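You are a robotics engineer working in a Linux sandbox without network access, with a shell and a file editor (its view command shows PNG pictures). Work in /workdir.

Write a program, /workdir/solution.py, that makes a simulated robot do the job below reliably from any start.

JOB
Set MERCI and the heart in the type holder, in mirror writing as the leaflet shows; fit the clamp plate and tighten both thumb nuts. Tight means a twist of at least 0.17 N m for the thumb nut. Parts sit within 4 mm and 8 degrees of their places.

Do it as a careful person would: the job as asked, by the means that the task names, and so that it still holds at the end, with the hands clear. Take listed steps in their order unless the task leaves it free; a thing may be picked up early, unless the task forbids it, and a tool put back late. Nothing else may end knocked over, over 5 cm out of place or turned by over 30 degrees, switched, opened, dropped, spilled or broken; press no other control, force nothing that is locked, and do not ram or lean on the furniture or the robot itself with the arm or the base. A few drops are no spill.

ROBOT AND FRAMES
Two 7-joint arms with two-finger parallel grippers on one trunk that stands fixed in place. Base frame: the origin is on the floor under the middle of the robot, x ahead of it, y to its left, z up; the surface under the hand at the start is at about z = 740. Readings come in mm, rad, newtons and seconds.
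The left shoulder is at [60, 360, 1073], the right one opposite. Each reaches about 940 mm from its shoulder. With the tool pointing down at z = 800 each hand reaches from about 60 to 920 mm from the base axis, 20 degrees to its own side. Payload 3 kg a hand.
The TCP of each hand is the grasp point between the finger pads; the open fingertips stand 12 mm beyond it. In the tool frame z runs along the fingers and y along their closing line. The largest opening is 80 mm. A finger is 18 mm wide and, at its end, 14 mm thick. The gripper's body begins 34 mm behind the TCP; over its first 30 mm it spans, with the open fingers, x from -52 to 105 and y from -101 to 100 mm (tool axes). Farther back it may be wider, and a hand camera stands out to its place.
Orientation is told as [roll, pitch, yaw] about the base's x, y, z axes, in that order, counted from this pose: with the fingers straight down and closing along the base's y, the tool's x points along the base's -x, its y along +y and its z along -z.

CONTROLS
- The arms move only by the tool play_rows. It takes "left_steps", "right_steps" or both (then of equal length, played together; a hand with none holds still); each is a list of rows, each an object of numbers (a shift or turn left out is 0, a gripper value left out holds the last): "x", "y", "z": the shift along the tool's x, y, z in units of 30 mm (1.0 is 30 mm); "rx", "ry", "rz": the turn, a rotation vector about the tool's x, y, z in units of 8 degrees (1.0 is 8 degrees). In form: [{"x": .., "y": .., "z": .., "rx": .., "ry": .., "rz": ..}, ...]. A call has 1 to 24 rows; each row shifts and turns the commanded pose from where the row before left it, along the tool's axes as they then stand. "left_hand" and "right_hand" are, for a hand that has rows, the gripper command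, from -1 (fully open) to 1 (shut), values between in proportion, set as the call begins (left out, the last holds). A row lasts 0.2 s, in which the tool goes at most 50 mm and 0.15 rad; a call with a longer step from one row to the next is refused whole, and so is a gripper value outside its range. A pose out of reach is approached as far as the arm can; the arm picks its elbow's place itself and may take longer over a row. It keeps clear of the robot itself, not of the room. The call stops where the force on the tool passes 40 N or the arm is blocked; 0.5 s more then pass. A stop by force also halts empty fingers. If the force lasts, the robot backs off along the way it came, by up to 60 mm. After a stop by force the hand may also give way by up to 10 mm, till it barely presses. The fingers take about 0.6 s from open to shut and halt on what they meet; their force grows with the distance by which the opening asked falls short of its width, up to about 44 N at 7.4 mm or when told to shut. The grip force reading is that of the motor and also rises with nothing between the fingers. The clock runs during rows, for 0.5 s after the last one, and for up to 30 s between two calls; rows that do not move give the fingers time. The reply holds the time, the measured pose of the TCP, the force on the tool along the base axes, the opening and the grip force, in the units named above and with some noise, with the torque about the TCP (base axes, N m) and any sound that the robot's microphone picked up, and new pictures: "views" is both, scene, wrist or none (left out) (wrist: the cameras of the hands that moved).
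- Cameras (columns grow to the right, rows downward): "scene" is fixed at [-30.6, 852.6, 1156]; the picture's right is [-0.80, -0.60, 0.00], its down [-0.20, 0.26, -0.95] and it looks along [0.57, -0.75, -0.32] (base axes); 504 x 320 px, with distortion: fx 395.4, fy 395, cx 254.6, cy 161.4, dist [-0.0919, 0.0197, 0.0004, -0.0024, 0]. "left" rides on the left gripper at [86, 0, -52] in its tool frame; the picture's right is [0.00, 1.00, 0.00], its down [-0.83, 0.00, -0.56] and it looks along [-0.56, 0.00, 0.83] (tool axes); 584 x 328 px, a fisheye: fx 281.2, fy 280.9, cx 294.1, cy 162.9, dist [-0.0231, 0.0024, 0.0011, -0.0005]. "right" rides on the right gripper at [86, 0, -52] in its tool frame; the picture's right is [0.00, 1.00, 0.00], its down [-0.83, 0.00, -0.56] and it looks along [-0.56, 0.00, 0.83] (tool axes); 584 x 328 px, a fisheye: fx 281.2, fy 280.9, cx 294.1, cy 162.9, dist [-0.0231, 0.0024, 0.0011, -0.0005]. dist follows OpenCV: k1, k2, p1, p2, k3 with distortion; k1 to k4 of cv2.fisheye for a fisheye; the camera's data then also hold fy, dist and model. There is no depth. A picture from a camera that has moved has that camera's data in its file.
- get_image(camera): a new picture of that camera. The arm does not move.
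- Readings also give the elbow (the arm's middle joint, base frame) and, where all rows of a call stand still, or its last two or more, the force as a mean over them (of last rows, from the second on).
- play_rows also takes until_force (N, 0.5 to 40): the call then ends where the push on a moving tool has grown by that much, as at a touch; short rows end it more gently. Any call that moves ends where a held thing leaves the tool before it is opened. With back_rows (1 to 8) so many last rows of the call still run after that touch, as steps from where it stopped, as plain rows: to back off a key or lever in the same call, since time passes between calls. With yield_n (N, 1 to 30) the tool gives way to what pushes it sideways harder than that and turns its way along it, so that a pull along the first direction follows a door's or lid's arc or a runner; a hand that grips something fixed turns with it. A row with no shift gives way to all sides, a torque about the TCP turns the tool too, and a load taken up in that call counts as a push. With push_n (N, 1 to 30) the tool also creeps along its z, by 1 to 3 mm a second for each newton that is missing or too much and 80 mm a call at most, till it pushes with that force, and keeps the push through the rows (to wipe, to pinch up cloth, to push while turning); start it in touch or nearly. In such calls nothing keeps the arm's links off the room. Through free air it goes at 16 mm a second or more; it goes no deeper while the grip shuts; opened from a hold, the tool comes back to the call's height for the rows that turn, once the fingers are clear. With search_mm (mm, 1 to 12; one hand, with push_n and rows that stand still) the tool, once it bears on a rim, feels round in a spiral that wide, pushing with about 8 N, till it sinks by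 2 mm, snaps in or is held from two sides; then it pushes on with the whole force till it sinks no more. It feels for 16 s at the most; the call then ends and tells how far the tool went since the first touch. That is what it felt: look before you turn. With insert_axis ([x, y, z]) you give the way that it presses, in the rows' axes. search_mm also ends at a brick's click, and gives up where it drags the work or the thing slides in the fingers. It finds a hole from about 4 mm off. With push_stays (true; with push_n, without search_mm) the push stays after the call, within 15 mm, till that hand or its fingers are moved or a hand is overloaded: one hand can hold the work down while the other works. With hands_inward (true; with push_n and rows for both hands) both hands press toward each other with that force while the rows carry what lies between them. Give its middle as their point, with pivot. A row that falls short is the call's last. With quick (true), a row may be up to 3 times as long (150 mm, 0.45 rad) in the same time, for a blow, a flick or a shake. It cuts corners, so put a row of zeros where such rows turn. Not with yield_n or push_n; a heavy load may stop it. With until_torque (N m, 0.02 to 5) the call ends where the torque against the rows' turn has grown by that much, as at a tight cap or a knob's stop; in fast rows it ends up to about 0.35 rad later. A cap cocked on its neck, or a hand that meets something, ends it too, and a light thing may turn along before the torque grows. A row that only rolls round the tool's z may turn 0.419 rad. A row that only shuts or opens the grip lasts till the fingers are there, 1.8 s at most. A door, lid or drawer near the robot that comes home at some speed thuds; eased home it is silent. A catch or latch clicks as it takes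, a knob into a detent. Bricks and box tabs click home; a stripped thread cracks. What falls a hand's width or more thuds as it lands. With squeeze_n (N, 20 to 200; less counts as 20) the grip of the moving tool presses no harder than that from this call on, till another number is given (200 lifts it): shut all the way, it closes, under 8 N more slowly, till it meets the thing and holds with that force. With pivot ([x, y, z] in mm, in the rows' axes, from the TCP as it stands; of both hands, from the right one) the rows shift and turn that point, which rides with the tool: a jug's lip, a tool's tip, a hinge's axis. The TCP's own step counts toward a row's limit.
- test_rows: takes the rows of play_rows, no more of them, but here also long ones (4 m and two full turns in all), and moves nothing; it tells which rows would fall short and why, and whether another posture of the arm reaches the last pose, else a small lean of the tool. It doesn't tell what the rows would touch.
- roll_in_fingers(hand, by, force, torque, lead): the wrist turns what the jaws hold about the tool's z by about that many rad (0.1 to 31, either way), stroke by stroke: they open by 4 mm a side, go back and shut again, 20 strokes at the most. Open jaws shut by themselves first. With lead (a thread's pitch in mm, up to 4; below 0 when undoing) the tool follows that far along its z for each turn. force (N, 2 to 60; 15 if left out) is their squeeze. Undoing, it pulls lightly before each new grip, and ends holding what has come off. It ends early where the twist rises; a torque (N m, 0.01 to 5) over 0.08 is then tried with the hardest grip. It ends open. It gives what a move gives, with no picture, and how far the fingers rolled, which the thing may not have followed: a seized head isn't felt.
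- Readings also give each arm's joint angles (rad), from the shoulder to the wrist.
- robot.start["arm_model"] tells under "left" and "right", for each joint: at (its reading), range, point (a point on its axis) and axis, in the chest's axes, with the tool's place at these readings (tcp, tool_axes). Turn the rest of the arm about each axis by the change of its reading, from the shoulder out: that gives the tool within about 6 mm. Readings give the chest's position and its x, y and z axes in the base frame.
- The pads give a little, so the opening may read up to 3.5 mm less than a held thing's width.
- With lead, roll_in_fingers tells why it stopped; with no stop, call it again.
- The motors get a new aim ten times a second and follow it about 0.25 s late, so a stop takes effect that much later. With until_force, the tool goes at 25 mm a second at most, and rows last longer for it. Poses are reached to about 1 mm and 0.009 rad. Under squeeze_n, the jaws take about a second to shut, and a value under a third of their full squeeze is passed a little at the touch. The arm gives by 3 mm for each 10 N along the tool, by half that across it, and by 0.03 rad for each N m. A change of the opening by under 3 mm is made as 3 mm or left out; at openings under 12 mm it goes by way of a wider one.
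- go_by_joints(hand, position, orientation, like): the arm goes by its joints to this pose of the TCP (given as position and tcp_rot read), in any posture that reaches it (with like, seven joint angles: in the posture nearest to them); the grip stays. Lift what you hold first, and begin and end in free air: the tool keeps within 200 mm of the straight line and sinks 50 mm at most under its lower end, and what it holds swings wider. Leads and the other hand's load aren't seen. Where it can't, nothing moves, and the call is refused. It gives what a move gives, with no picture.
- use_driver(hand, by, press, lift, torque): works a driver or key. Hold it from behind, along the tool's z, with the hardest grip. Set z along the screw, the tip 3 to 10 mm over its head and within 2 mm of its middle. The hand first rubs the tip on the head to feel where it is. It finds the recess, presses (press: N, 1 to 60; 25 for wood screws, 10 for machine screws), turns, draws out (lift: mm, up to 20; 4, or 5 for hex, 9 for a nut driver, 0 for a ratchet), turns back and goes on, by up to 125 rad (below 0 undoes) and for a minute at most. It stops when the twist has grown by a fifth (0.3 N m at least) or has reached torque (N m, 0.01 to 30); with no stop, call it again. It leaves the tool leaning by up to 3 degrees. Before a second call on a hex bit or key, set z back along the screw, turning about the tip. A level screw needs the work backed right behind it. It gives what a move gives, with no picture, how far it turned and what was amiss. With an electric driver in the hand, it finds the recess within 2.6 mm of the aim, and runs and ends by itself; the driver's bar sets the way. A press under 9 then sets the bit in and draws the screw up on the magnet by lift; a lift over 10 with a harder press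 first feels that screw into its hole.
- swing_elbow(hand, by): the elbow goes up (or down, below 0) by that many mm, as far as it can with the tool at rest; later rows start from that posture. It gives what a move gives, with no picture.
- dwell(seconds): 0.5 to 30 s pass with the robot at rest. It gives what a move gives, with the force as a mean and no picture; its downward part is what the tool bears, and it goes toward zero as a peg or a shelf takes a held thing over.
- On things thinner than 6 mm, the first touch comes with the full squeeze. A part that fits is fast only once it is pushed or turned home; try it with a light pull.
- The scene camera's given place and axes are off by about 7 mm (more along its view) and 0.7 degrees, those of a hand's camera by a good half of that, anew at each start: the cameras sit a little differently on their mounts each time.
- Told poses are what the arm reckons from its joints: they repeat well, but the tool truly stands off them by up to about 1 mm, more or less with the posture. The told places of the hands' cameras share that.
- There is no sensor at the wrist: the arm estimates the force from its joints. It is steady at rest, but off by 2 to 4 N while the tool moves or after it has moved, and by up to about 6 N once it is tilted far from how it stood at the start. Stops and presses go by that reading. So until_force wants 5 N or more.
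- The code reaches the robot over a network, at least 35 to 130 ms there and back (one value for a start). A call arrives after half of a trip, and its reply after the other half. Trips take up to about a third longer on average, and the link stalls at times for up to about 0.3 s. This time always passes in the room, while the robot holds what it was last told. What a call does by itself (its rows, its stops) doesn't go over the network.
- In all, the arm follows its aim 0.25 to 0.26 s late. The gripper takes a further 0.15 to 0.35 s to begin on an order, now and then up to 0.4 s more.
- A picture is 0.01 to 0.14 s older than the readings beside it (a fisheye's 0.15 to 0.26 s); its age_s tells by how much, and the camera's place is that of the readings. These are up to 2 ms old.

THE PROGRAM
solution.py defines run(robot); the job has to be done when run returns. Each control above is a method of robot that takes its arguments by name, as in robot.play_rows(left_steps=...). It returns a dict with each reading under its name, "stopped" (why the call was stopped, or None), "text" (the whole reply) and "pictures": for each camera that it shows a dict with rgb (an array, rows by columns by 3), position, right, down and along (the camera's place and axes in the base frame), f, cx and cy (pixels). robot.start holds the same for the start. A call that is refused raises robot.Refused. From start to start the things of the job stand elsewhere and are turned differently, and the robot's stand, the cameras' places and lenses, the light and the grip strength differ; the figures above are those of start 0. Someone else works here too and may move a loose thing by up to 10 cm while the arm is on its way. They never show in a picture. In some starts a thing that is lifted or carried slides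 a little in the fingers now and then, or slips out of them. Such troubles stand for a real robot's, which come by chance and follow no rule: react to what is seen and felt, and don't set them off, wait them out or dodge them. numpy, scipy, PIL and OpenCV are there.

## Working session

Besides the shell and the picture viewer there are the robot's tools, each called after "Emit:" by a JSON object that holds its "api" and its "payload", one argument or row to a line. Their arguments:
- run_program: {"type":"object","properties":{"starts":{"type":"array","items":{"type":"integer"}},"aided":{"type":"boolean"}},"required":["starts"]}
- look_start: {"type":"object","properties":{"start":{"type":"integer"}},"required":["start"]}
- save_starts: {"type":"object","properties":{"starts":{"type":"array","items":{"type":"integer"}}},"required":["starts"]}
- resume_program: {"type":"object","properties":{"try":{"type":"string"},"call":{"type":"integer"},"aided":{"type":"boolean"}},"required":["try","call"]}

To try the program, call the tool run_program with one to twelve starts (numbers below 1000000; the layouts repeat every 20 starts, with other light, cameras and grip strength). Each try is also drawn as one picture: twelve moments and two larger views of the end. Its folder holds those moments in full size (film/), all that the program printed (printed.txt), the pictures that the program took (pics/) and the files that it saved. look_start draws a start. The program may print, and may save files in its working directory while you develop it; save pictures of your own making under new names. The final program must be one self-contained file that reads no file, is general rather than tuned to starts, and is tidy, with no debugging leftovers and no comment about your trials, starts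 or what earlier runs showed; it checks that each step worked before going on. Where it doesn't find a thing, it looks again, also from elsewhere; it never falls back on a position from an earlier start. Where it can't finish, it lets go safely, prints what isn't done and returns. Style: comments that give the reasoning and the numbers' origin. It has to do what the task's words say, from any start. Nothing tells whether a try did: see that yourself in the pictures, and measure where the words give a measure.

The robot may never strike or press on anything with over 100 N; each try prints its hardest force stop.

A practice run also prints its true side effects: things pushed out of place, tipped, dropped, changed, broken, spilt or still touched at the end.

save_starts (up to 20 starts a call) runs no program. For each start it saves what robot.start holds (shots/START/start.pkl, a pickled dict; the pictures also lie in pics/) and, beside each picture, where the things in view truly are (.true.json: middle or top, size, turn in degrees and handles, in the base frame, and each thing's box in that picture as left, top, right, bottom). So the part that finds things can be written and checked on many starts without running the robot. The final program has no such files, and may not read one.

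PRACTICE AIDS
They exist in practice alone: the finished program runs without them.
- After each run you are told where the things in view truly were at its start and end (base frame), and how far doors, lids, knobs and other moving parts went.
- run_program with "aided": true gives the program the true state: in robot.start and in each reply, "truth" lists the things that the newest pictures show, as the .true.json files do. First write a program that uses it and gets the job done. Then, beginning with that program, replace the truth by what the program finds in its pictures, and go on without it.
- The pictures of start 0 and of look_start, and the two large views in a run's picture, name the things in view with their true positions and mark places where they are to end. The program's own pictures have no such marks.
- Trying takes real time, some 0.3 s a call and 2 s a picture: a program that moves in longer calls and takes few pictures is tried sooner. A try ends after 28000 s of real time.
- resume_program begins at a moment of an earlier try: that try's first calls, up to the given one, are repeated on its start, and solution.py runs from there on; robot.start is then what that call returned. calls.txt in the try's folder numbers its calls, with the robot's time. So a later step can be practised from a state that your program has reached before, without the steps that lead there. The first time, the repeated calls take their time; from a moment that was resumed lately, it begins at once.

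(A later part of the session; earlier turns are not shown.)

Emit:
{"api": "run_program", "payload": {
  "starts": [20,21,27,32,33,23,24,25],
  "aided": true
}}

```text
start 20: the program ran to its end; ended at 899 s after 512 calls; force stops 0; side effects: none; picture: runs/028_start20/film.png
truly, at the start (base frame, mm): type holder middle [425.0, 50.0, 757.0], turned 175.0 degrees; heart stamp middle [608.0, 388.0, 754.0], turned -32.0 degrees; letter i stamp middle [516.0, 157.0, 745.0], turned 161.0 degrees; letter c stamp middle [373.0, 367.0, 748.0], turned -144.0 degrees; letter r stamp middle [326.0, 371.0, 754.0], turned 9.0 degrees; letter e stamp middle [569.0, 151.0, 754.0], turned 7.0 degrees; letter m stamp middle [357.0, 241.0, 754.0], turned -110.0 degrees; clamp plate middle [399.0, -195.0, 756.0], turned -93.0 degrees; thumb nut middle [465.0, -220.0, 746.0], turned -122.0 degrees; thumb nut middle [560.0, 4.0, 746.0], turned -81.0 degrees; leaflet middle [715.0, 33.0, 873.0], turned -85.0 degrees; small flower middle [434.0, 627.0, 758.0], turned -22.0 degrees; small flower middle [367.0, 593.0, 758.0], turned -56.0 degrees; letter a stamp middle [424.0, 311.0, 760.0], turned -90.0 degrees; small flower middle [367.0, 659.0, 758.0], turned -73.0 degrees; small peg board middle [400.0, 660.0, 750.0], turned -90.0 degrees
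truly, at the end (base frame, mm): type holder middle [423.0, 49.0, 757.0], turned 175.0 degrees; heart stamp middle [464.0, 96.0, 766.0], turned 175.0 degrees; letter i stamp middle [447.0, 98.0, 766.0], turned 175.0 degrees; letter c stamp middle [433.0, 99.0, 766.0], turned 175.0 degrees; letter r stamp middle [419.0, 100.0, 766.0], turned 175.0 degrees; letter e stamp middle [406.0, 102.0, 766.0], turned 175.0 degrees; letter m stamp middle [390.0, 103.0, 766.0], turned 175.0 degrees; clamp plate middle [428.0, 99.0, 762.0], turned -5.0 degrees; thumb nut middle [495.0, 93.0, 776.0], turned -128.0 degrees; thumb nut middle [360.0, 106.0, 776.0], turned -79.0 degrees; letter l stamp middle [486.0, 259.0, 760.0], turned -90.0 degrees; type board middle [455.0, 285.0, 743.0], turned -90.0 degrees; leaflet middle [715.0, 33.0, 873.0], turned -85.0 degrees; letter a stamp middle [424.0, 311.0, 760.0], turned -90.0 degrees; clamp rest middle [369.0, -193.0, 747.0], turned -93.0 degrees; keychain bar middle [465.0, -770.0, 814.0], turned -90.0 degrees
Trying to set the stamp M: the left arm was injected drop.
Trying to set the stamp R: the right arm was injected drop.
Trying to set the stamp R: the right arm was stopped in row 4 (right hand): the held thing left the tool; the commanded pose is now the measured one.
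Trying to set the stamp I: the right arm was injected drop.
ABORTED

start 21: the program ran to its end; ended at 724 s after 438 calls; force stops 0; side effects: none; picture: runs/028_start21/film.png
truly, at the start (base frame, mm): type holder middle [544.0, -11.0, 757.0], turned 10.0 degrees; heart stamp middle [465.0, 426.0, 754.0], turned -38.0 degrees; letter i stamp middle [383.0, 284.0, 754.0], turned -177.0 degrees; letter c stamp middle [352.0, 106.0, 754.0], turned 37.0 degrees; letter r stamp middle [714.0, 151.0, 754.0], turned -150.0 degrees; letter e stamp middle [400.0, 152.0, 754.0], turned -31.0 degrees; letter m stamp middle [687.0, 282.0, 754.0], turned 74.0 degrees; clamp plate middle [595.0, -258.0, 756.0], turned -77.0 degrees; thumb nut middle [408.0, -134.0, 746.0], turned -173.0 degrees; thumb nut middle [408.0, -244.0, 746.0], turned -163.0 degrees; leaflet middle [785.0, -104.0, 873.0], turned -82.0 degrees; letter a stamp middle [474.0, 261.0, 760.0], turned -90.0 degrees; letter l stamp middle [536.0, 209.0, 760.0], turned -90.0 degrees; type board middle [505.0, 235.0, 743.0], turned -90.0 degrees; clamp rest middle [566.0, -265.0, 747.0], turned -77.0 degrees; small flower middle [484.0, 576.0, 758.0], turned -22.0 degrees
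truly, at the end (base frame, mm): type holder middle [546.0, -10.0, 757.0], turned 8.0 degrees; heart stamp middle [517.0, -65.0, 766.0], turned 8.0 degrees; letter i stamp middle [534.0, -63.0, 766.0], turned -172.0 degrees; letter c stamp middle [548.0, -61.0, 766.0], turned 8.0 degrees; letter r stamp middle [562.0, -59.0, 766.0], turned 8.0 degrees; letter e stamp middle [575.0, -57.0, 766.0], turned 8.0 degrees; letter m stamp middle [591.0, -55.0, 766.0], turned 8.0 degrees; clamp plate middle [553.0, -60.0, 762.0], turned 8.0 degrees; thumb nut middle [486.0, -69.0, 776.0], turned -171.0 degrees; thumb nut middle [621.0, -50.0, 776.0], turned -172.0 degrees; clamp rest middle [566.0, -265.0, 747.0], turned -77.0 degrees; letter l stamp middle [536.0, 209.0, 760.0], turned -90.0 degrees; leaflet middle [785.0, -104.0, 873.0], turned -82.0 degrees; type board middle [505.0, 235.0, 743.0], turned -90.0 degrees; letter a stamp middle [474.0, 261.0, 760.0], turned -90.0 degrees; new bead middle [478.0, -691.0, 757.0], turned -90.0 degrees
Trying to set the stamp R: the left arm was injected drop.
Trying to set the stamp I: the right arm was injected drop.
Trying to set the stamp I: the right arm was injected drop.
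ABORTED

start 27: the program ran to its end; ended at 1433 s after 798 calls; force stops 0; side effects: none; picture: runs/028_start27/film.png
truly, at the start (base frame, mm): type holder middle [316.0, -73.0, 757.0], turned -86.0 degrees; heart stamp middle [517.0, 184.0, 754.0], turned 6.0 degrees; letter i stamp middle [440.0, 305.0, 745.0], turned 141.0 degrees; letter c stamp middle [465.0, 55.0, 754.0], turned 103.0 degrees; letter r stamp middle [481.0, -115.0, 754.0], turned 81.0 degrees; letter e stamp middle [276.0, 131.0, 760.0], turned -140.0 degrees; letter m stamp middle [492.0, 123.0, 754.0], turned -63.0 degrees; clamp plate middle [372.0, -304.0, 756.0], turned -69.0 degrees; thumb nut middle [525.0, -258.0, 746.0], turned -52.0 degrees; thumb nut middle [286.0, -347.0, 750.0], turned 100.0 degrees; clamp rest middle [344.0, -315.0, 747.0], turned -69.0 degrees; leaflet middle [686.0, -111.0, 873.0], turned -94.0 degrees; twine reel middle [810.0, 300.0, 770.0], turned -20.0 degrees; twine reel middle [820.0, 420.0, 770.0], turned -60.0 degrees; letter l stamp middle [365.0, 189.0, 760.0], turned -101.0 degrees; spacer bead middle [432.0, -579.0, 750.0], turned -90.0 degrees
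truly, at the end (base frame, mm): type holder middle [317.0, -75.0, 757.0], turned -84.0 degrees; heart stamp middle [263.0, -44.0, 766.0], turned -85.0 degrees; letter i stamp middle [265.0, -61.0, 766.0], turned -84.0 degrees; letter c stamp middle [266.0, -74.0, 766.0], turned -84.0 degrees; letter r stamp middle [268.0, -89.0, 766.0], turned -84.0 degrees; letter e stamp middle [269.0, -102.0, 766.0], turned -84.0 degrees; letter m stamp middle [270.0, -118.0, 766.0], turned -84.0 degrees; clamp plate middle [267.0, -80.0, 762.0], turned 96.0 degrees; thumb nut middle [260.0, -13.0, 776.0], turned 9.0 degrees; thumb nut middle [274.0, -148.0, 776.0], turned 160.0 degrees; letter l stamp middle [365.0, 189.0, 760.0], turned -101.0 degrees; type board middle [340.0, 221.0, 743.0], turned -101.0 degrees; letter a stamp middle [314.0, 252.0, 760.0], turned -101.0 degrees; clamp rest middle [344.0, -315.0, 747.0], turned -69.0 degrees; small peg board middle [350.0, 560.0, 750.0], turned -90.0 degrees; bag handle middle [495.0, 770.0, 759.0], turned -90.0 degrees
Trying to set the stamp M: the fingers met something on their way to the M.
Trying to set the stamp M: the left arm was injected drop.
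Trying to set the stamp M: not all stamps and nuts were found.
Trying to set the stamp M: the left arm was injected drop.
Trying to set the stamp M: the robot refused a call (it found no way there; nothing moved).
Trying to set the stamp M: the right arm was injected drop.
Trying to set the stamp I: not all stamps and nuts were found.
Trying to put thumb nut 1 on its stud: the fingers met something on their way to the nut.
ABORTED

start 32: the program ran to its end; ended at 758 s after 468 calls; force stops 0; side effects: none; picture: runs/028_start32/film.png
truly, at the start (base frame, mm): type holder middle [332.0, 72.0, 757.0], turned 93.0 degrees; heart stamp middle [390.0, 432.0, 754.0], turned -30.0 degrees; letter i stamp middle [298.0, 268.0, 754.0], turned -37.0 degrees; letter c stamp middle [555.0, 238.0, 754.0], turned -112.0 degrees; letter r stamp middle [453.0, 41.0, 754.0], turned -9.0 degrees; letter e stamp middle [384.0, 479.0, 754.0], turned -156.0 degrees; letter m stamp middle [247.0, -72.0, 754.0], turned 126.0 degrees; clamp plate middle [433.0, -133.0, 756.0], turned -85.0 degrees; thumb nut middle [271.0, -213.0, 746.0], turned -9.0 degrees; thumb nut middle [521.0, -243.0, 746.0], turned 161.0 degrees; letter l stamp middle [436.0, 259.0, 760.0], turned -90.0 degrees; type board middle [405.0, 285.0, 743.0], turned -90.0 degrees; letter a stamp middle [374.0, 311.0, 760.0], turned -90.0 degrees; leaflet middle [685.0, -67.0, 873.0], turned -96.0 degrees; clamp rest middle [404.0, -136.0, 747.0], turned -85.0 degrees; twine reel middle [810.0, 400.0, 770.0], turned -20.0 degrees
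truly, at the end (base frame, mm): type holder middle [333.0, 73.0, 757.0], turned 93.0 degrees; heart stamp middle [385.0, 39.0, 766.0], turned 93.0 degrees; letter i stamp middle [384.0, 57.0, 766.0], turned -87.0 degrees; letter c stamp middle [384.0, 70.0, 766.0], turned 93.0 degrees; letter r stamp middle [383.0, 85.0, 766.0], turned 93.0 degrees; letter e stamp middle [382.0, 98.0, 766.0], turned 93.0 degrees; letter m stamp middle [381.0, 114.0, 766.0], turned 93.0 degrees; clamp plate middle [384.0, 76.0, 762.0], turned -87.0 degrees; thumb nut middle [387.0, 8.0, 776.0], turned 3.0 degrees; thumb nut middle [379.0, 144.0, 776.0], turned -145.0 degrees; clamp rest middle [404.0, -136.0, 747.0], turned -85.0 degrees; letter l stamp middle [436.0, 259.0, 760.0], turned -90.0 degrees; type board middle [405.0, 285.0, 743.0], turned -90.0 degrees; leaflet middle [685.0, -67.0, 873.0], turned -96.0 degrees; letter a stamp middle [374.0, 311.0, 760.0], turned -90.0 degrees; small flower middle [384.0, 627.0, 758.0], turned -22.0 degrees
Trying to set the stamp E: the left arm was injected drop.
Trying to set the stamp E: the left arm was injected drop.
Trying to set the stamp heart: the left arm was injected drop.
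ABORTED

start 33: the program ran to its end; ended at 856 s after 542 calls; force stops 0; side effects: none; picture: runs/028_start33/film.png
truly, at the start (base frame, mm): type holder middle [466.0, 2.0, 757.0], turned -86.0 degrees; heart stamp middle [544.0, 401.0, 754.0], turned -147.0 degrees; letter i stamp middle [326.0, -54.0, 754.0], turned -32.0 degrees; letter c stamp middle [686.0, 231.0, 754.0], turned -26.0 degrees; letter r stamp middle [567.0, 251.0, 754.0], turned 119.0 degrees; letter e stamp middle [538.0, 141.0, 754.0], turned 8.0 degrees; letter m stamp middle [530.0, 201.0, 754.0], turned -162.0 degrees; clamp plate middle [505.0, -292.0, 756.0], turned -100.0 degrees; thumb nut middle [362.0, -233.0, 746.0], turned -78.0 degrees; thumb nut middle [546.0, -152.0, 746.0], turned -164.0 degrees; letter l stamp middle [486.0, 209.0, 760.0], turned -90.0 degrees; type board middle [455.0, 235.0, 743.0], turned -90.0 degrees; letter a stamp middle [424.0, 261.0, 760.0], turned -90.0 degrees; clamp rest middle [476.0, -286.0, 747.0], turned -100.0 degrees; twine reel middle [860.0, 350.0, 770.0], turned -20.0 degrees; leaflet middle [707.0, -44.0, 873.0], turned -88.0 degrees
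truly, at the end (base frame, mm): type holder middle [465.0, 1.0, 757.0], turned -86.0 degrees; heart stamp middle [412.0, 33.0, 766.0], turned -85.0 degrees; letter i stamp middle [413.0, 17.0, 766.0], turned -85.0 degrees; letter c stamp middle [414.0, 3.0, 766.0], turned -86.0 degrees; letter r stamp middle [415.0, -12.0, 766.0], turned -86.0 degrees; letter e stamp middle [417.0, -25.0, 766.0], turned -86.0 degrees; letter m stamp middle [418.0, -40.0, 766.0], turned -86.0 degrees; clamp plate middle [415.0, -3.0, 762.0], turned -86.0 degrees; thumb nut middle [410.0, 65.0, 776.0], turned -55.0 degrees; thumb nut middle [420.0, -70.0, 776.0], turned -106.0 degrees; letter l stamp middle [486.0, 209.0, 760.0], turned -90.0 degrees; type board middle [455.0, 235.0, 743.0], turned -90.0 degrees; letter a stamp middle [424.0, 261.0, 760.0], turned -90.0 degrees; leaflet middle [707.0, -44.0, 873.0], turned -88.0 degrees; small flower middle [367.0, 675.0, 758.0], turned -90.0 degrees; clamp rest middle [476.0, -286.0, 747.0], turned -100.0 degrees
Trying to set the stamp C: the left arm was injected drop.
Trying to set the stamp C: the right arm was injected drop.
Trying to set the stamp C: the C has slid in the fingers.
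Trying to set the stamp heart: the heart is not where it was.
Trying to set the stamp heart: the left arm was injected drop.
ABORTED

start 23: the program ran to its end; ended at 1237 s after 739 calls; force stops 0; side effects: none; picture: runs/028_start23/film.png
truly, at the start (base frame, mm): type holder middle [477.0, -137.0, 757.0], turned -95.0 degrees; heart stamp middle [259.0, 64.0, 754.0], turned 110.0 degrees; letter i stamp middle [492.0, 74.0, 754.0], turned 69.0 degrees; letter c stamp middle [498.0, 34.0, 754.0], turned 109.0 degrees; letter r stamp middle [420.0, 146.0, 760.0], turned 124.0 degrees; letter e stamp middle [414.0, 263.0, 754.0], turned 143.0 degrees; letter m stamp middle [525.0, 153.0, 754.0], turned 59.0 degrees; clamp plate middle [443.0, -375.0, 756.0], turned -62.0 degrees; thumb nut middle [353.0, -39.0, 746.0], turned 102.0 degrees; thumb nut middle [289.0, -84.0, 746.0], turned -166.0 degrees; leaflet middle [688.0, -85.0, 873.0], turned -94.0 degrees; clamp rest middle [416.0, -389.0, 747.0], turned -62.0 degrees; letter l stamp middle [423.0, 84.0, 760.0], turned -90.0 degrees; letter a stamp middle [360.0, 135.0, 760.0], turned -90.0 degrees; type board middle [391.0, 110.0, 743.0], turned -90.0 degrees; twine reel middle [810.0, 250.0, 770.0], turned -20.0 degrees
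truly, at the end (base frame, mm): type holder middle [477.0, -140.0, 757.0], turned -94.0 degrees; heart stamp middle [259.0, 64.0, 754.0], turned 110.0 degrees; letter i stamp middle [492.0, 74.0, 754.0], turned 69.0 degrees; letter c stamp middle [498.0, 34.0, 755.0], turned 110.0 degrees; letter r stamp middle [439.0, -11.0, 747.0], turned 19.0 degrees; letter e stamp middle [425.0, -158.0, 766.0], turned -94.0 degrees; letter m stamp middle [424.0, -174.0, 766.0], turned -94.0 degrees; clamp plate middle [443.0, -375.0, 756.0], turned -62.0 degrees; thumb nut middle [353.0, -39.0, 746.0], turned 102.0 degrees; thumb nut middle [289.0, -84.0, 746.0], turned -166.0 degrees; small bead middle [378.0, -683.0, 754.0], turned -90.0 degrees; small bead middle [378.0, -629.0, 754.0], turned -90.0 degrees; end knob middle [378.0, -737.0, 755.0], turned -90.0 degrees; small bead middle [432.0, -683.0, 754.0], turned -90.0 degrees; cracked bead middle [432.0, -737.0, 757.0], turned -90.0 degrees; spacer bead middle [432.0, -629.0, 750.0], turned -90.0 degrees
Trying to set the stamp M: the left arm was injected drop.
Trying to set the stamp E: the right arm was injected drop.
Trying to set the stamp R: the right arm was injected drop.
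Trying to set the stamp R: the fingers met something on their way to the R.
Trying to set the stamp R: the fingers met something on their way to the R.
Trying to set the stamp R: the fingers met something on their way to the R.
Trying to set the stamp R: the fingers met something on their way to the R.
Trying to set the stamp R: the fingers met something on their way to the R.
Trying to set the stamp R: the fingers met something on their way to the R.
Trying to set the stamp R: the fingers met something on their way to the R.
Trying to set the stamp R: the fingers met something on their way to the R.
Trying to set the stamp R: the fingers met something on their way to the R.
Not done: set the stamp R; set the stamp C; set the stamp I; set the stamp heart; fit the clamp plate; put thumb nut 1 on its stud; put thumb nut 2 on its stud; tighten thumb nut 1; tighten thumb nut 2.

start 24: the program ran to its end; ended at 3292 s after 1220 calls; force stops 0; side effects: none; picture: runs/028_start24/film.png
truly, at the start (base frame, mm): type holder middle [463.0, 32.0, 757.0], turned -92.0 degrees; heart stamp middle [563.0, 159.0, 754.0], turned -125.0 degrees; letter i stamp middle [338.0, 53.0, 754.0], turned -115.0 degrees; letter c stamp middle [325.0, 255.0, 754.0], turned 89.0 degrees; letter r stamp middle [319.0, 191.0, 754.0], turned 171.0 degrees; letter e stamp middle [340.0, 10.0, 754.0], turned 136.0 degrees; letter m stamp middle [357.0, 432.0, 754.0], turned -18.0 degrees; clamp plate middle [386.0, -217.0, 756.0], turned -92.0 degrees; thumb nut middle [301.0, -133.0, 751.0], turned -47.0 degrees; thumb nut middle [495.0, -157.0, 746.0], turned -166.0 degrees; letter a stamp middle [424.0, 311.0, 760.0], turned -90.0 degrees; letter l stamp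 middle [486.0, 259.0, 760.0], turned -90.0 degrees; type board middle [455.0, 285.0, 743.0], turned -90.0 degrees; clamp rest middle [356.0, -217.0, 747.0], turned -92.0 degrees; small flower middle [367.0, 593.0, 758.0], turned -56.0 degrees; small flower middle [434.0, 627.0, 758.0], turned -22.0 degrees
truly, at the end (base frame, mm): type holder middle [463.0, 31.0, 757.0], turned -92.0 degrees; letter m stamp middle [411.0, -5.0, 766.0], turned -92.0 degrees; clamp plate middle [386.0, -217.0, 756.0], turned -92.0 degrees; thumb nut middle [301.0, -133.0, 751.0], turned -47.0 degrees; thumb nut middle [495.0, -157.0, 746.0], turned -166.0 degrees; small flower middle [367.0, 659.0, 758.0], turned -73.0 degrees; small flower middle [367.0, 725.0, 758.0], turned -90.0 degrees; keychain bar middle [465.0, -770.0, 814.0], turned -90.0 degrees; small flower middle [367.0, 593.0, 758.0], turned -56.0 degrees; new bead middle [428.0, -641.0, 757.0], turned -90.0 degrees; small flower middle [434.0, 692.0, 758.0], turned -39.0 degrees; small flower middle [434.0, 627.0, 758.0], turned -22.0 degrees; small peg board middle [400.0, 660.0, 750.0], turned -90.0 degrees; end knob middle [428.0, -587.0, 755.0], turned -90.0 degrees; large bead middle [482.0, -641.0, 757.0], turned -90.0 degrees; cracked bead middle [482.0, -587.0, 757.0], turned -90.0 degrees
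Trying to set the stamp M: the left arm was stopped in row 4 (left hand): the held thing left the tool; the commanded pose is now the measured one.
Trying to set the stamp R: the right arm was injected drop.
Trying to set the stamp R: not all stamps and nuts were found.
Trying to set the stamp R: not all stamps and nuts were found.
Trying to set the stamp R: not all stamps and nuts were found.
Trying to set the stamp R: not all stamps and nuts were found.
Trying to set the stamp R: not all stamps and nuts were found.
Trying to set the stamp R: not all stamps and nuts were found.
Trying to set the stamp R: not all stamps and nuts were found.
Trying to set the stamp R: not all stamps and nuts were found.
Trying to set the stamp R: not all stamps and nuts were found.
Not done: set the stamp R; set the stamp C; set the stamp I; set the stamp heart; fit the clamp plate; put thumb nut 1 on its stud; put thumb nut 2 on its stud; tighten thumb nut 1; tighten thumb nut 2.

start 25: the program ran to its end; ended at 797 s after 472 calls; force stops 0; side effects: none; picture: runs/028_start25/film.png
truly, at the start (base frame, mm): type holder middle [637.0, -139.0, 757.0], turned -3.0 degrees; heart stamp middle [603.0, 193.0, 760.0], turned -64.0 degrees; letter i stamp middle [618.0, 245.0, 754.0], turned 142.0 degrees; letter c stamp middle [790.0, 149.0, 754.0], turned 145.0 degrees; letter r stamp middle [511.0, -88.0, 754.0], turned 77.0 degrees; letter e stamp middle [654.0, 3.0, 757.0], turned -107.0 degrees; letter m stamp middle [480.0, 188.0, 754.0], turned -56.0 degrees; clamp plate middle [706.0, -389.0, 756.0], turned -105.0 degrees; thumb nut middle [544.0, -260.0, 746.0], turned 38.0 degrees; thumb nut middle [621.0, -450.0, 751.0], turned -80.0 degrees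; letter a stamp middle [551.0, 114.0, 760.0], turned -91.0 degrees; small flower middle [584.0, 426.0, 758.0], turned -22.0 degrees; small flower middle [518.0, 393.0, 758.0], turned -56.0 degrees; letter l stamp middle [613.0, 62.0, 760.0], turned -91.0 degrees; type board middle [582.0, 88.0, 743.0], turned -91.0 degrees; small peg board middle [550.0, 460.0, 750.0], turned -90.0 degrees
truly, at the end (base frame, mm): type holder middle [633.0, -141.0, 757.0], turned -3.0 degrees; heart stamp middle [595.0, -189.0, 766.0], turned -3.0 degrees; letter i stamp middle [611.0, -190.0, 766.0], turned 177.0 degrees; letter c stamp middle [625.0, -191.0, 766.0], turned -3.0 degrees; letter r stamp middle [639.0, -192.0, 766.0], turned -3.0 degrees; letter e stamp middle [653.0, -193.0, 766.0], turned -3.0 degrees; letter m stamp middle [668.0, -193.0, 766.0], turned -3.0 degrees; clamp plate middle [630.0, -192.0, 762.0], turned 177.0 degrees; thumb nut middle [563.0, -187.0, 776.0], turned 38.0 degrees; thumb nut middle [698.0, -195.0, 776.0], turned -87.0 degrees; clamp rest middle [676.0, -383.0, 747.0], turned -105.0 degrees; letter l stamp middle [613.0, 62.0, 760.0], turned -91.0 degrees; type board middle [582.0, 88.0, 743.0], turned -91.0 degrees; letter a stamp middle [551.0, 114.0, 760.0], turned -91.0 degrees; leaflet middle [879.0, -120.0, 873.0], turned -90.0 degrees; small flower middle [517.0, 525.0, 758.0], turned -90.0 degrees
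Trying to set the stamp M: the right arm was injected drop.
Trying to set the stamp M: not all stamps and nuts were found.
Trying to set the stamp E: the right arm was injected drop.
Trying to set the stamp E: the right arm was injected drop.
ABORTED
```

```bash
cd /workdir/runs; grep -n "INJECT" -A60 028_start23/log.txt | tail -64 | cut -c1-210 | grep -v "in place\|holder\|small" | head -60; echo; grep "INJECT" -A25 028_start24/log.txt | cut -c1-200
```

```text
68- 227   354 last look R True 0.91 0.93 0.88 [0.1 0.9 0.0 0.0 0.0 0.0]
69- 230   358 grip 17.70 18.00 [-1.2 -0.8 -0.1 0.2 0.2 -0.0]
70- 232   361 hold R 0.85 [-0.6 -0.1 0.0 -0.0 -0.0 -0.0] 17.70
72- 236   365    stopped: play_rows injected drop
73- 236   365 miss injected drop [-2.2 122.6 -2.5 -63.3 -0.2 0.0] [426.8 -135.7 821.9 85.8 10.0 -0.0] [26.2 22.7 16.1 129.7 -4.8 37.8 23.1]
74- 236   365 PRINT Trying to set the stamp R: the right arm was injected drop.
79- 278   426 swing right [448.0 -9.5 809.1 210.0 -15.0 -0.0] [351.9 -387.1 1216.9] [224.2 -215.5 1315.3]
80- 282   435 unwind right [339.9 -669.9 1120.1 -20.0 0.0 0.1] [-9.7 -4.3 1.1 23.8 0.5 11.9 -5.3]
81- 285   441 examine [436.0 -14.0 750.0] R True 0.83 0.79 0.84 [438.9 -10.7 747.0] 16.09 90.00
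82- 285   441 STEP set the stamp R
83- 285   441 plan R {'cramped': False} right [449.9 -7.4 756.0 17.0 42.0 0.0] [579.6 -430.9 767.6 60.0 -38.0 0.0] [9.0 -0.0 25.2]
84- 290   457 last look R True 0.94 0.00 0.88 [-0.0 1.5 -0.6 2.5 -0.0 -0.0]
85- 292   462 PRINT Trying to set the stamp R: the fingers met something on their way to the R.
90- 331   518 swing right [474.7 5.5 834.4 210.0 -15.0 -0.1] [322.9 -334.9 1265.1] [228.4 -215.4 1312.4]
91- 335   527 unwind right [340.2 -670.1 1120.0 -20.0 0.1 0.0] [-8.3 -4.3 -0.1 23.8 -0.0 11.9 -4.8]
92- 338   533 examine [433.0 -11.0 750.0] R True 0.82 0.63 0.79 [438.7 -11.2 747.0] 172.80 90.00
93- 338   533 STEP set the stamp R
94- 338   533 plan R {'cramped': False} left [448.7 -8.2 756.0 -163.1 -30.0 0.0] [348.9 -110.5 766.7 -150.0 50.0 0.0] [9.0 0.0 24.2]
95- 341   544 swing left [448.7 -8.2 804.0 -163.2 -30.0 0.1] [370.0 434.0 1145.1] [250.1 217.4 1296.9]
96- 342   546 last look R True 0.82 0.72 0.81 [0.0 0.0 0.0 0.0 0.0 0.0]
97- 344   551 PRINT Trying to set the stamp R: the fingers met something on their way to the R.
98- 348   559 unwind left [340.2 670.0 1120.5 19.9 0.0 0.0] [-11.6 -4.5 2.9 23.8 1.3 12.0 -6.0]
103- 385   614 swing right [474.6 5.5 835.1 210.0 -15.0 0.0] [323.1 -333.0 1265.0] [228.2 -215.5 1312.6]
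104- 389   623 unwind right [340.0 -670.0 1119.9 -20.0 0.1 0.0] [-8.9 -4.3 0.5 23.8 0.2 11.9 -5.0]
105- 392   629 examine [433.0 -11.0 750.0] R True 0.83 0.61 0.82 [438.3 -11.6 747.0] 146.12 90.00
106- 392   629 STEP set the stamp R
107- 392   629 plan R {'cramped': False} right [448.3 -8.4 756.0 198.1 -30.0 0.0] [322.0 -163.0 766.7 90.0 50.0 0.0] [9.0 0.0 24.2]
108- 398   647 last look R True 0.83 0.71 0.83 [-0.0 0.2 0.0 0.8 0.0 0.0]
109- 400   652 PRINT Trying to set the stamp R: the fingers met something on their way to the R.
114- 442   713 swing right [474.5 6.0 835.2 210.0 -15.0 -0.0] [321.0 -331.1 1267.0] [228.1 -215.4 1312.5]
115- 446   722 unwind right [340.0 -670.3 1119.7 -20.0 -0.0 -0.0] [-10.2 -4.4 1.6 23.9 0.7 11.8 -5.5]
116- 449   728 examine [433.0 -11.0 750.0] R True 0.84 0.61 0.81 [438.2 -11.3 747.0] 153.68 90.00
117- 449   728 STEP set the stamp R
118- 449   728 plan R {'cramped': False} left [448.2 -7.9 756.0 -161.1 -30.0 0.0] [348.9 -110.5 766.7 -150.0 50.0 0.0] [9.0 0.0 24.2]
119- 452   739 swing left [448.0 -7.9 803.9 -161.1 -30.0 0.0] [368.9 436.9 1145.9] [249.1 218.4 1298.4]
120- 453   741 last look R True 0.83 0.72 0.81 [0.0 -0.3 0.4 -0.8 -0.0 -0.0]
121- 455   746 PRINT Trying to set the stamp R: the fingers met something on their way to the R.
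122- 459   753 unwind left [339.9 669.9 1120.3 20.0 -0.0 0.0] [-11.7 -4.6 2.9 23.8 1.4 12.0 -6.0]
127- 496   805 swing right [474.7 5.5 835.2 210.0 -15.0 0.0] [320.0 -330.0 1269.0] [228.2 -215.5 1312.6]
128- 500   814 unwind right [340.2 -670.3 1119.9 -19.9 0.0 0.1] [-10.4 -4.3 1.8 23.8 0.8 11.9 -5.6]
129- 503   821 examine [433.0 -14.0 750.0] R True 0.82 0.58 0.80 [438.4 -11.2 747.0] 141.92 90.00
130- 503   821 STEP set the stamp R
131- 503   821 plan R {'cramped': False} right [448.3 -7.9 756.0 198.6 -30.0 0.0] [318.5 -163.9 766.7 120.0 50.0 0.0] [9.0 0.0 24.2]

 186   332 INJECTED DROP R [391.3 68.9 822.0] holder frame [-34.3 -22.5 82.0]
 188   337    stopped: play_rows injected drop
 188   337 miss injected drop [-21.2 36.2 -1.4 -22.8 -0.1 0.1] [412.5 32.7 823.3 87.9 0.0 -0.0] [4.8 34.1 45.4 126.0 -42.3 36.3 15.8]
 188   337 PRINT Trying to set the stamp R: the right arm was injected drop.
 192   344 unwind right [339.3 -670.0 1120.1 -20.0 -0.1 -0.0] [-10.9 -4.5 2.2 23.9 1.1 11.9 -5.8]
 223   386 find holder 0.86 0.98 [411.9 32.8 740.0] -92.21
 223   386 in place M 0.00 0.88 [-0.6 0.9 -0.0 0.0 0.0 0.0]
 223   386 in place E 0.00 0.88 [-1.0 1.2 -0.0 0.0 0.0 0.8]
 223   386 in place R 0.00 0.02 [-3.5 1.8 -0.0 -0.0 -0.0 -8.2]
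 225   391 neighbour I True 0.54 0.39 0.57 [0.0 0.0 0.0]
 233   406 swing right [358.1 57.7 810.1 240.0 -15.0 -0.0] [339.9 -314.2 1234.0] [183.1 -185.4 1320.2]
 234   408 examine [361.0 61.0 750.0] R True 0.70 0.80 0.75 [354.0 51.4 752.2] -4.85 88.90
 234   408 PRINT Trying to set the stamp R: not all stamps and nuts were found.
 238   420 unwind right [339.7 -669.9 1120.1 -20.1 0.0 0.0] [-8.6 -4.3 0.2 23.9 0.1 11.9 -4.9]
 269   460 find holder 0.87 0.97 [412.0 33.2 740.0] -92.21
 269   460 in place M 0.00 0.88 [-0.4 0.8 -0.0 0.0 0.0 0.0]
 269   460 in place E 0.00 0.83 [-0.8 1.2 -0.0 0.0 0.0 0.0]
 269   460 in place R 0.00 -0.01 [-3.7 1.9 -0.0 0.0 -0.0 -4.9]
 269   460 PRINT Trying to set the stamp R: not all stamps and nuts were found.
 272   467 swing right [339.3 -669.9 1120.0 -20.1 0.0 0.0] [-121.1 -536.1 1279.8] [21.4 -317.1 1394.5]
 303   506 find holder 0.80 0.97 [412.1 33.2 740.0] -92.20
 303   506 in place M 0.00 0.87 [-0.4 0.7 -0.0 0.0 0.0 0.0]
 303   506 in place E 0.00 0.89 [-0.8 1.0 -0.0 0.0 0.0 0.8]
 303   506 in place R 0.00 -0.00 [-2.2 1.9 -0.0 -0.0 -0.0 -6.5]
 307   520 plate 0.91 0.90 [386.1 -217.4 754.2] [386.0 -217.5 754.0] 0.79
 315   537 examine [355.0 55.0 750.0] heart False 0.67 0.46 0.34 [348.6 53.7 751.1] 59.57 98.05
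```

View /workdir/runs/028_start23/film.png

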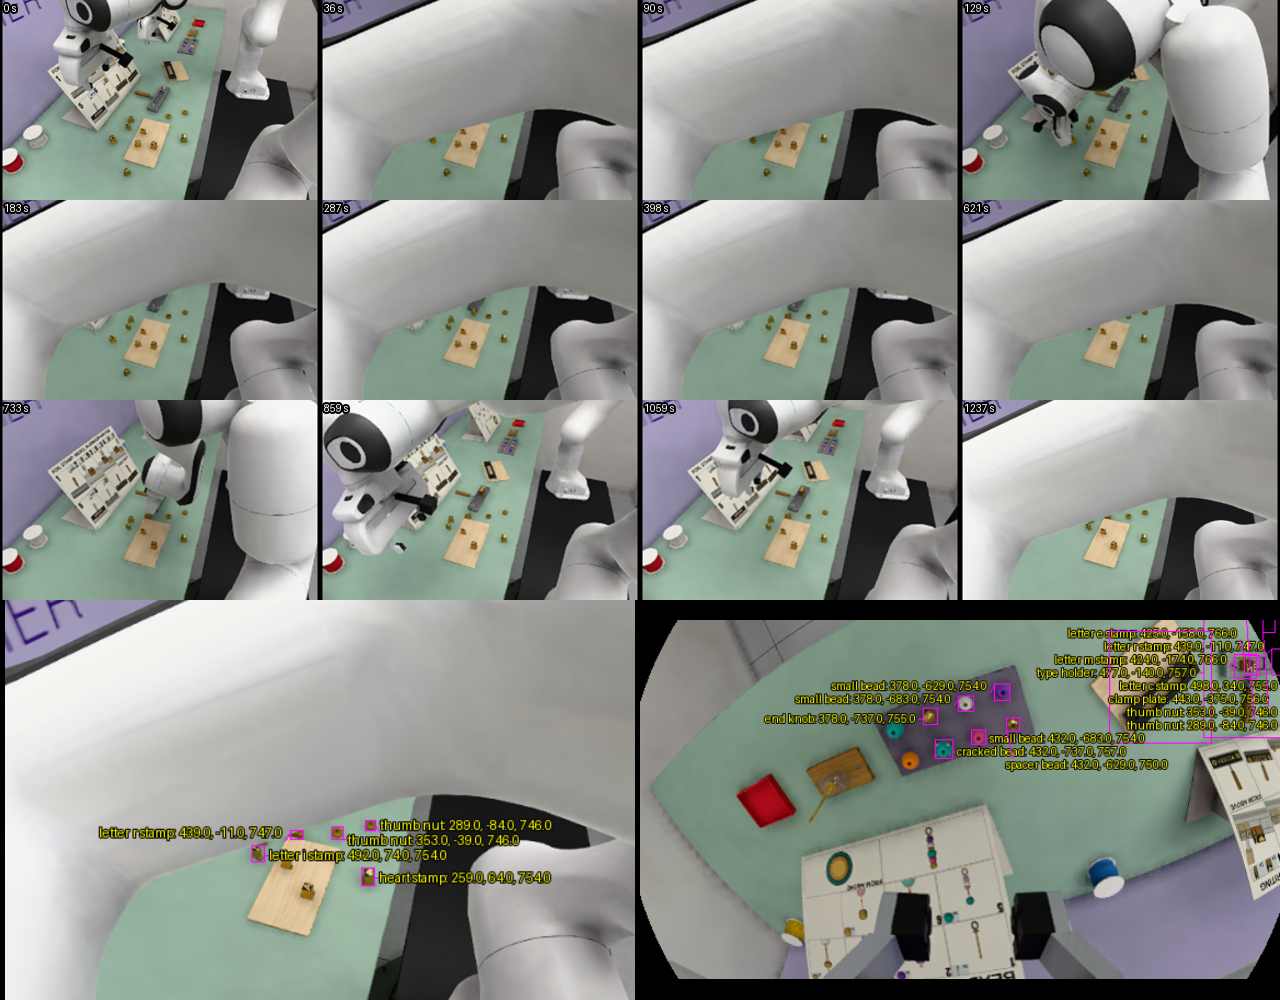

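```bash
cd /workdir/dev; cat pick.py; cat kept.py | head -60; python pick.py 028_23:last:457 028_23:examine:441
```

```text
# pick.py run:tag:n ...  -> montage
from kept import *
T=[]
for a in sys.argv[1:]:
    run,tag,n=a.split(':'); b,s=run.split('_')
    T+=[t for k in kept('%s_start%s'%(b,s)) if k['tag']==tag and k['n']==int(n) for t in tiles(k)]
sheet(T,min(len(T),1300//max(t.shape[1] for t in T)))
import sys; sys.path.insert(0,'/workdir/dev')
from data import *
S=lib()
import json,functools
@functools.cache
def index(dir):
    fs=sorted(glob.glob(dir+'/pics/*t.json'),key=lambda f:int(f.split('/')[-1].split('_')[0])); fs=[f for f in fs if '/000_' not in f]
    return fs,np.array([json.load(open(f))['position'] for f in fs])
def find(dir,d):
    fs,P=index(dir)
    if 'i' in d: return fs[d['i']][:-4]+'png'
    return fs[np.argmin(np.linalg.norm(P-(d['tool']@d['eye']['told'])[:3,3],axis=1)+0.004*np.abs(np.array([int(f.split('/')[-1].split('_')[0]) for f in fs])-d['n']*1.2))][:-4]+'png'
class Kept(dict):
    def __missing__(self,key):
        if key=='V':
            V=[]
            for d in self['views']:
                e=S.Eye.__new__(S.Eye); e.__dict__.update(d['eye'])
                if int(self['run'][:3])<=20: e.mount=S.frame((-0.2,0,1.5))@e.mount
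                rgb=cv2.imread(find(self['dir'],d))[:,:,::-1].copy()
                v=S.View(e,d['tool'],d['gap'],{'rgb':rgb}); v.n=d['n']; v.side=d['side']; v.truth=d.get('truth'); V.append(v)
            return V
        if key=='B': return [S.Box(*np.c_[l,h],p) for l,h,p in self['boxes']]
        raise KeyError(key)
def kept(run):
    out=[]
    for f in sorted(glob.glob('/workdir/runs/%s/kept.pkl'%(run if '_' in run else run+'*'))):
        out+=[Kept(k,dir=f[:-9],run=f.split('/')[3]) for k in pickle.load(open(f,'rb'))]
    return out
def tiles(k,zoom=2,half=64):
    T=[]
    for v in k['V']:
        if k['tag']=='survey': im=draw(S,v,[],1)
        elif k['tag']=='holder': im=draw(S,v,[(S.HOLDER,k['ref'])],1)
        elif k['kind']=='plate': im=draw(S,v,[(S.PLATE,k['ref'],(0,255,0)),(S.PLATE,k['pose'])],1)
        else:
            p=S.Part(k['kind'],k['pose']); c=k['ref'][:3,3] if k['tag']=='examine' else p.centre
            im=draw_part(S,v,[p],zoom,(c,half)); o=np.round(v.project(c))-half
            for h in p.shape.hulls if k['tag']!='examine' else []:
                q=(v.project(S.apply(k['ref'],h))-o+0.5)*zoom-0.5
                cv2.polylines(im,[cv2.convexHull(np.int32(q*16))],True,(0,255,0),1,cv2.LINE_AA,4)
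        T.append(label(im,'%s %d %s %s'%(k['run'].replace('start',''),v.n,k['tag'],k['kind'])))
    return T
if __name__=='__main__':
    K=kept(sys.argv[1]); tags=sys.argv[2].split(','); a,b=(int(x) for x in sys.argv[3:5]) if len(sys.argv)>3 else (0,9999)
    T=[t for k in K if (k['tag'] in tags or '%s:%s'%(k['tag'],k['kind']) in tags) and a<=k['n']<=b for t in tiles(k)][:25]
    sheet(T,min(len(T),1300//max(t.shape[1] for t in T)))Traceback (most recent call last):
  File "/workdir/dev/pick.py", line 7, in <module>
    sheet(T,min(len(T),1300//max(t.shape[1] for t in T)))
                             ~~~^^^^^^^^^^^^^^^^^^^^^^^
ValueError: max() iterable argument is empty
```

View /workdir/pics/m1.png

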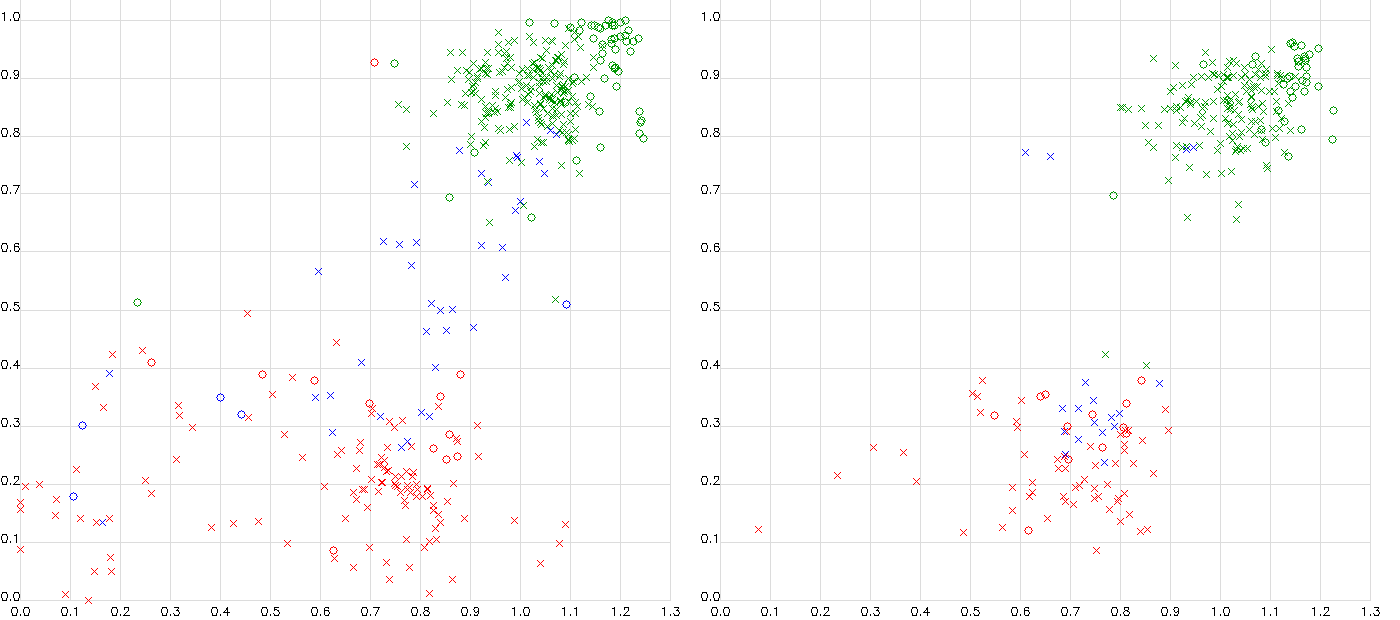

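```bash
cd /workdir/dev; python pick.py 028_23:last:290 028_23:examine:285 028_24:examine:234 028_24:examine:315; cat ../src/20_camera.py | sed -n 60,140p
```

```text
    the pale boards at 0.3, -0.1, brass at 0.2 to 0.5, below -0.6, and the handle at 0.5, -0.9.
    """

    def __init__(self, eye, tool, gap, picture):
        self.eye, self.tool, self.gap, self.rgb = eye, tool, gap, picture["rgb"]
        self.in_front = [box.at(tool, 1.0) for box in finger_boxes(gap)]
        logs = np.log(cv2.GaussianBlur(self.rgb.astype(np.float32), (0, 0), 0.7) + 10)
        light, red, blue = logs[..., 1], logs[..., 0] - logs[..., 1], logs[..., 2] - logs[..., 1]
        green = (red < -0.08) & (blue > -0.45) & (blue < 0.1) & (light > np.log(60))
        if green.mean() < 0.02:
            green = light > 0
        self.light, self.red, self.blue = (c - np.median(c[green]) for c in (light, red, blue))
        self.level = float(np.median(self.rgb[..., 1][green])) + 1

    @property
    def camera(self):
        return self.tool @ self.eye.mount

    @property
    def origin(self):
        return self.camera[:3, 3]

    def project(self, points):
        return self.eye.pixels(apply(inverse(self.camera), points))

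    def on_level(self, pixels, z):
        """Where the rays through pixels meet a level plane."""
        rays = self.eye.rays(np.asarray(pixels, float)) @ self.camera[:3, :3].T
        return self.origin + rays * (z - self.origin[2]) / np.minimum(rays[..., 2:], -0.01)

    def sees(self, points, others=()):
        """Which points lie in the picture, hidden neither by the hand nor by other boxes."""
        seen = self.eye.shows(self.project(points))
        for box in self.in_front + list(others):
            seen &= ~box.hides(self.origin, points)
        return seen

    @cached_property
    def tones(self):
        """Brightness and two colour differences. They are linear in the picture, so blur moves no edge."""
        mix = np.array([[0.3, 0.6, 0.1], [2, -2, 0], [0, -1, 1]], np.float32)
        return cv2.GaussianBlur(self.rgb.astype(np.float32), (0, 0), 0.6) @ mix.T / self.level

    # How much each pixel looks like a material, from 0 to 1.

    @cached_property
    def dark(self):
        return ramp(self.light, -0.7, -1.1)

    @cached_property
    def table(self):
        return ramp(self.red, 0.12, 0.05) * ramp(self.blue, -0.5, -0.3) * ramp(self.light, -1.5, -1.2)

    @cached_property
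    def yellow(self):
        """Brass, and the cream of the letters at blue -0.3. In shadow the boards come near that, too."""
        return ramp(self.blue + 0.3 * ramp(self.light, -0.1, -1.1), -0.15, -0.22) * (1 - self.table)

    @cached_property
    def part(self):
        return np.maximum(self.yellow, self.dark ** 2 * (1 - self.table))

    @cached_property
    def wood(self):
        return ramp(self.red, 0.2, 0.26) * ramp(self.blue, 0.02, -0.03) * (1 - self.part)

    @property
    def other(self):
        return (1 - self.table) * (1 - self.wood)

    @property
    def grey(self):
        return ramp(self.red, 0.06, 0.12) * ramp(self.blue, -0.08, -0.01)

    @property
    def paper(self):
        return self.grey * ramp(self.blue, 0.24, 0.17) * ramp(self.light, -0.9, -0.6)

    @property
    def brown(self):
        return ramp(self.blue, -0.3, -0.5) * ramp(self.red, 0.3, 0.4)
```

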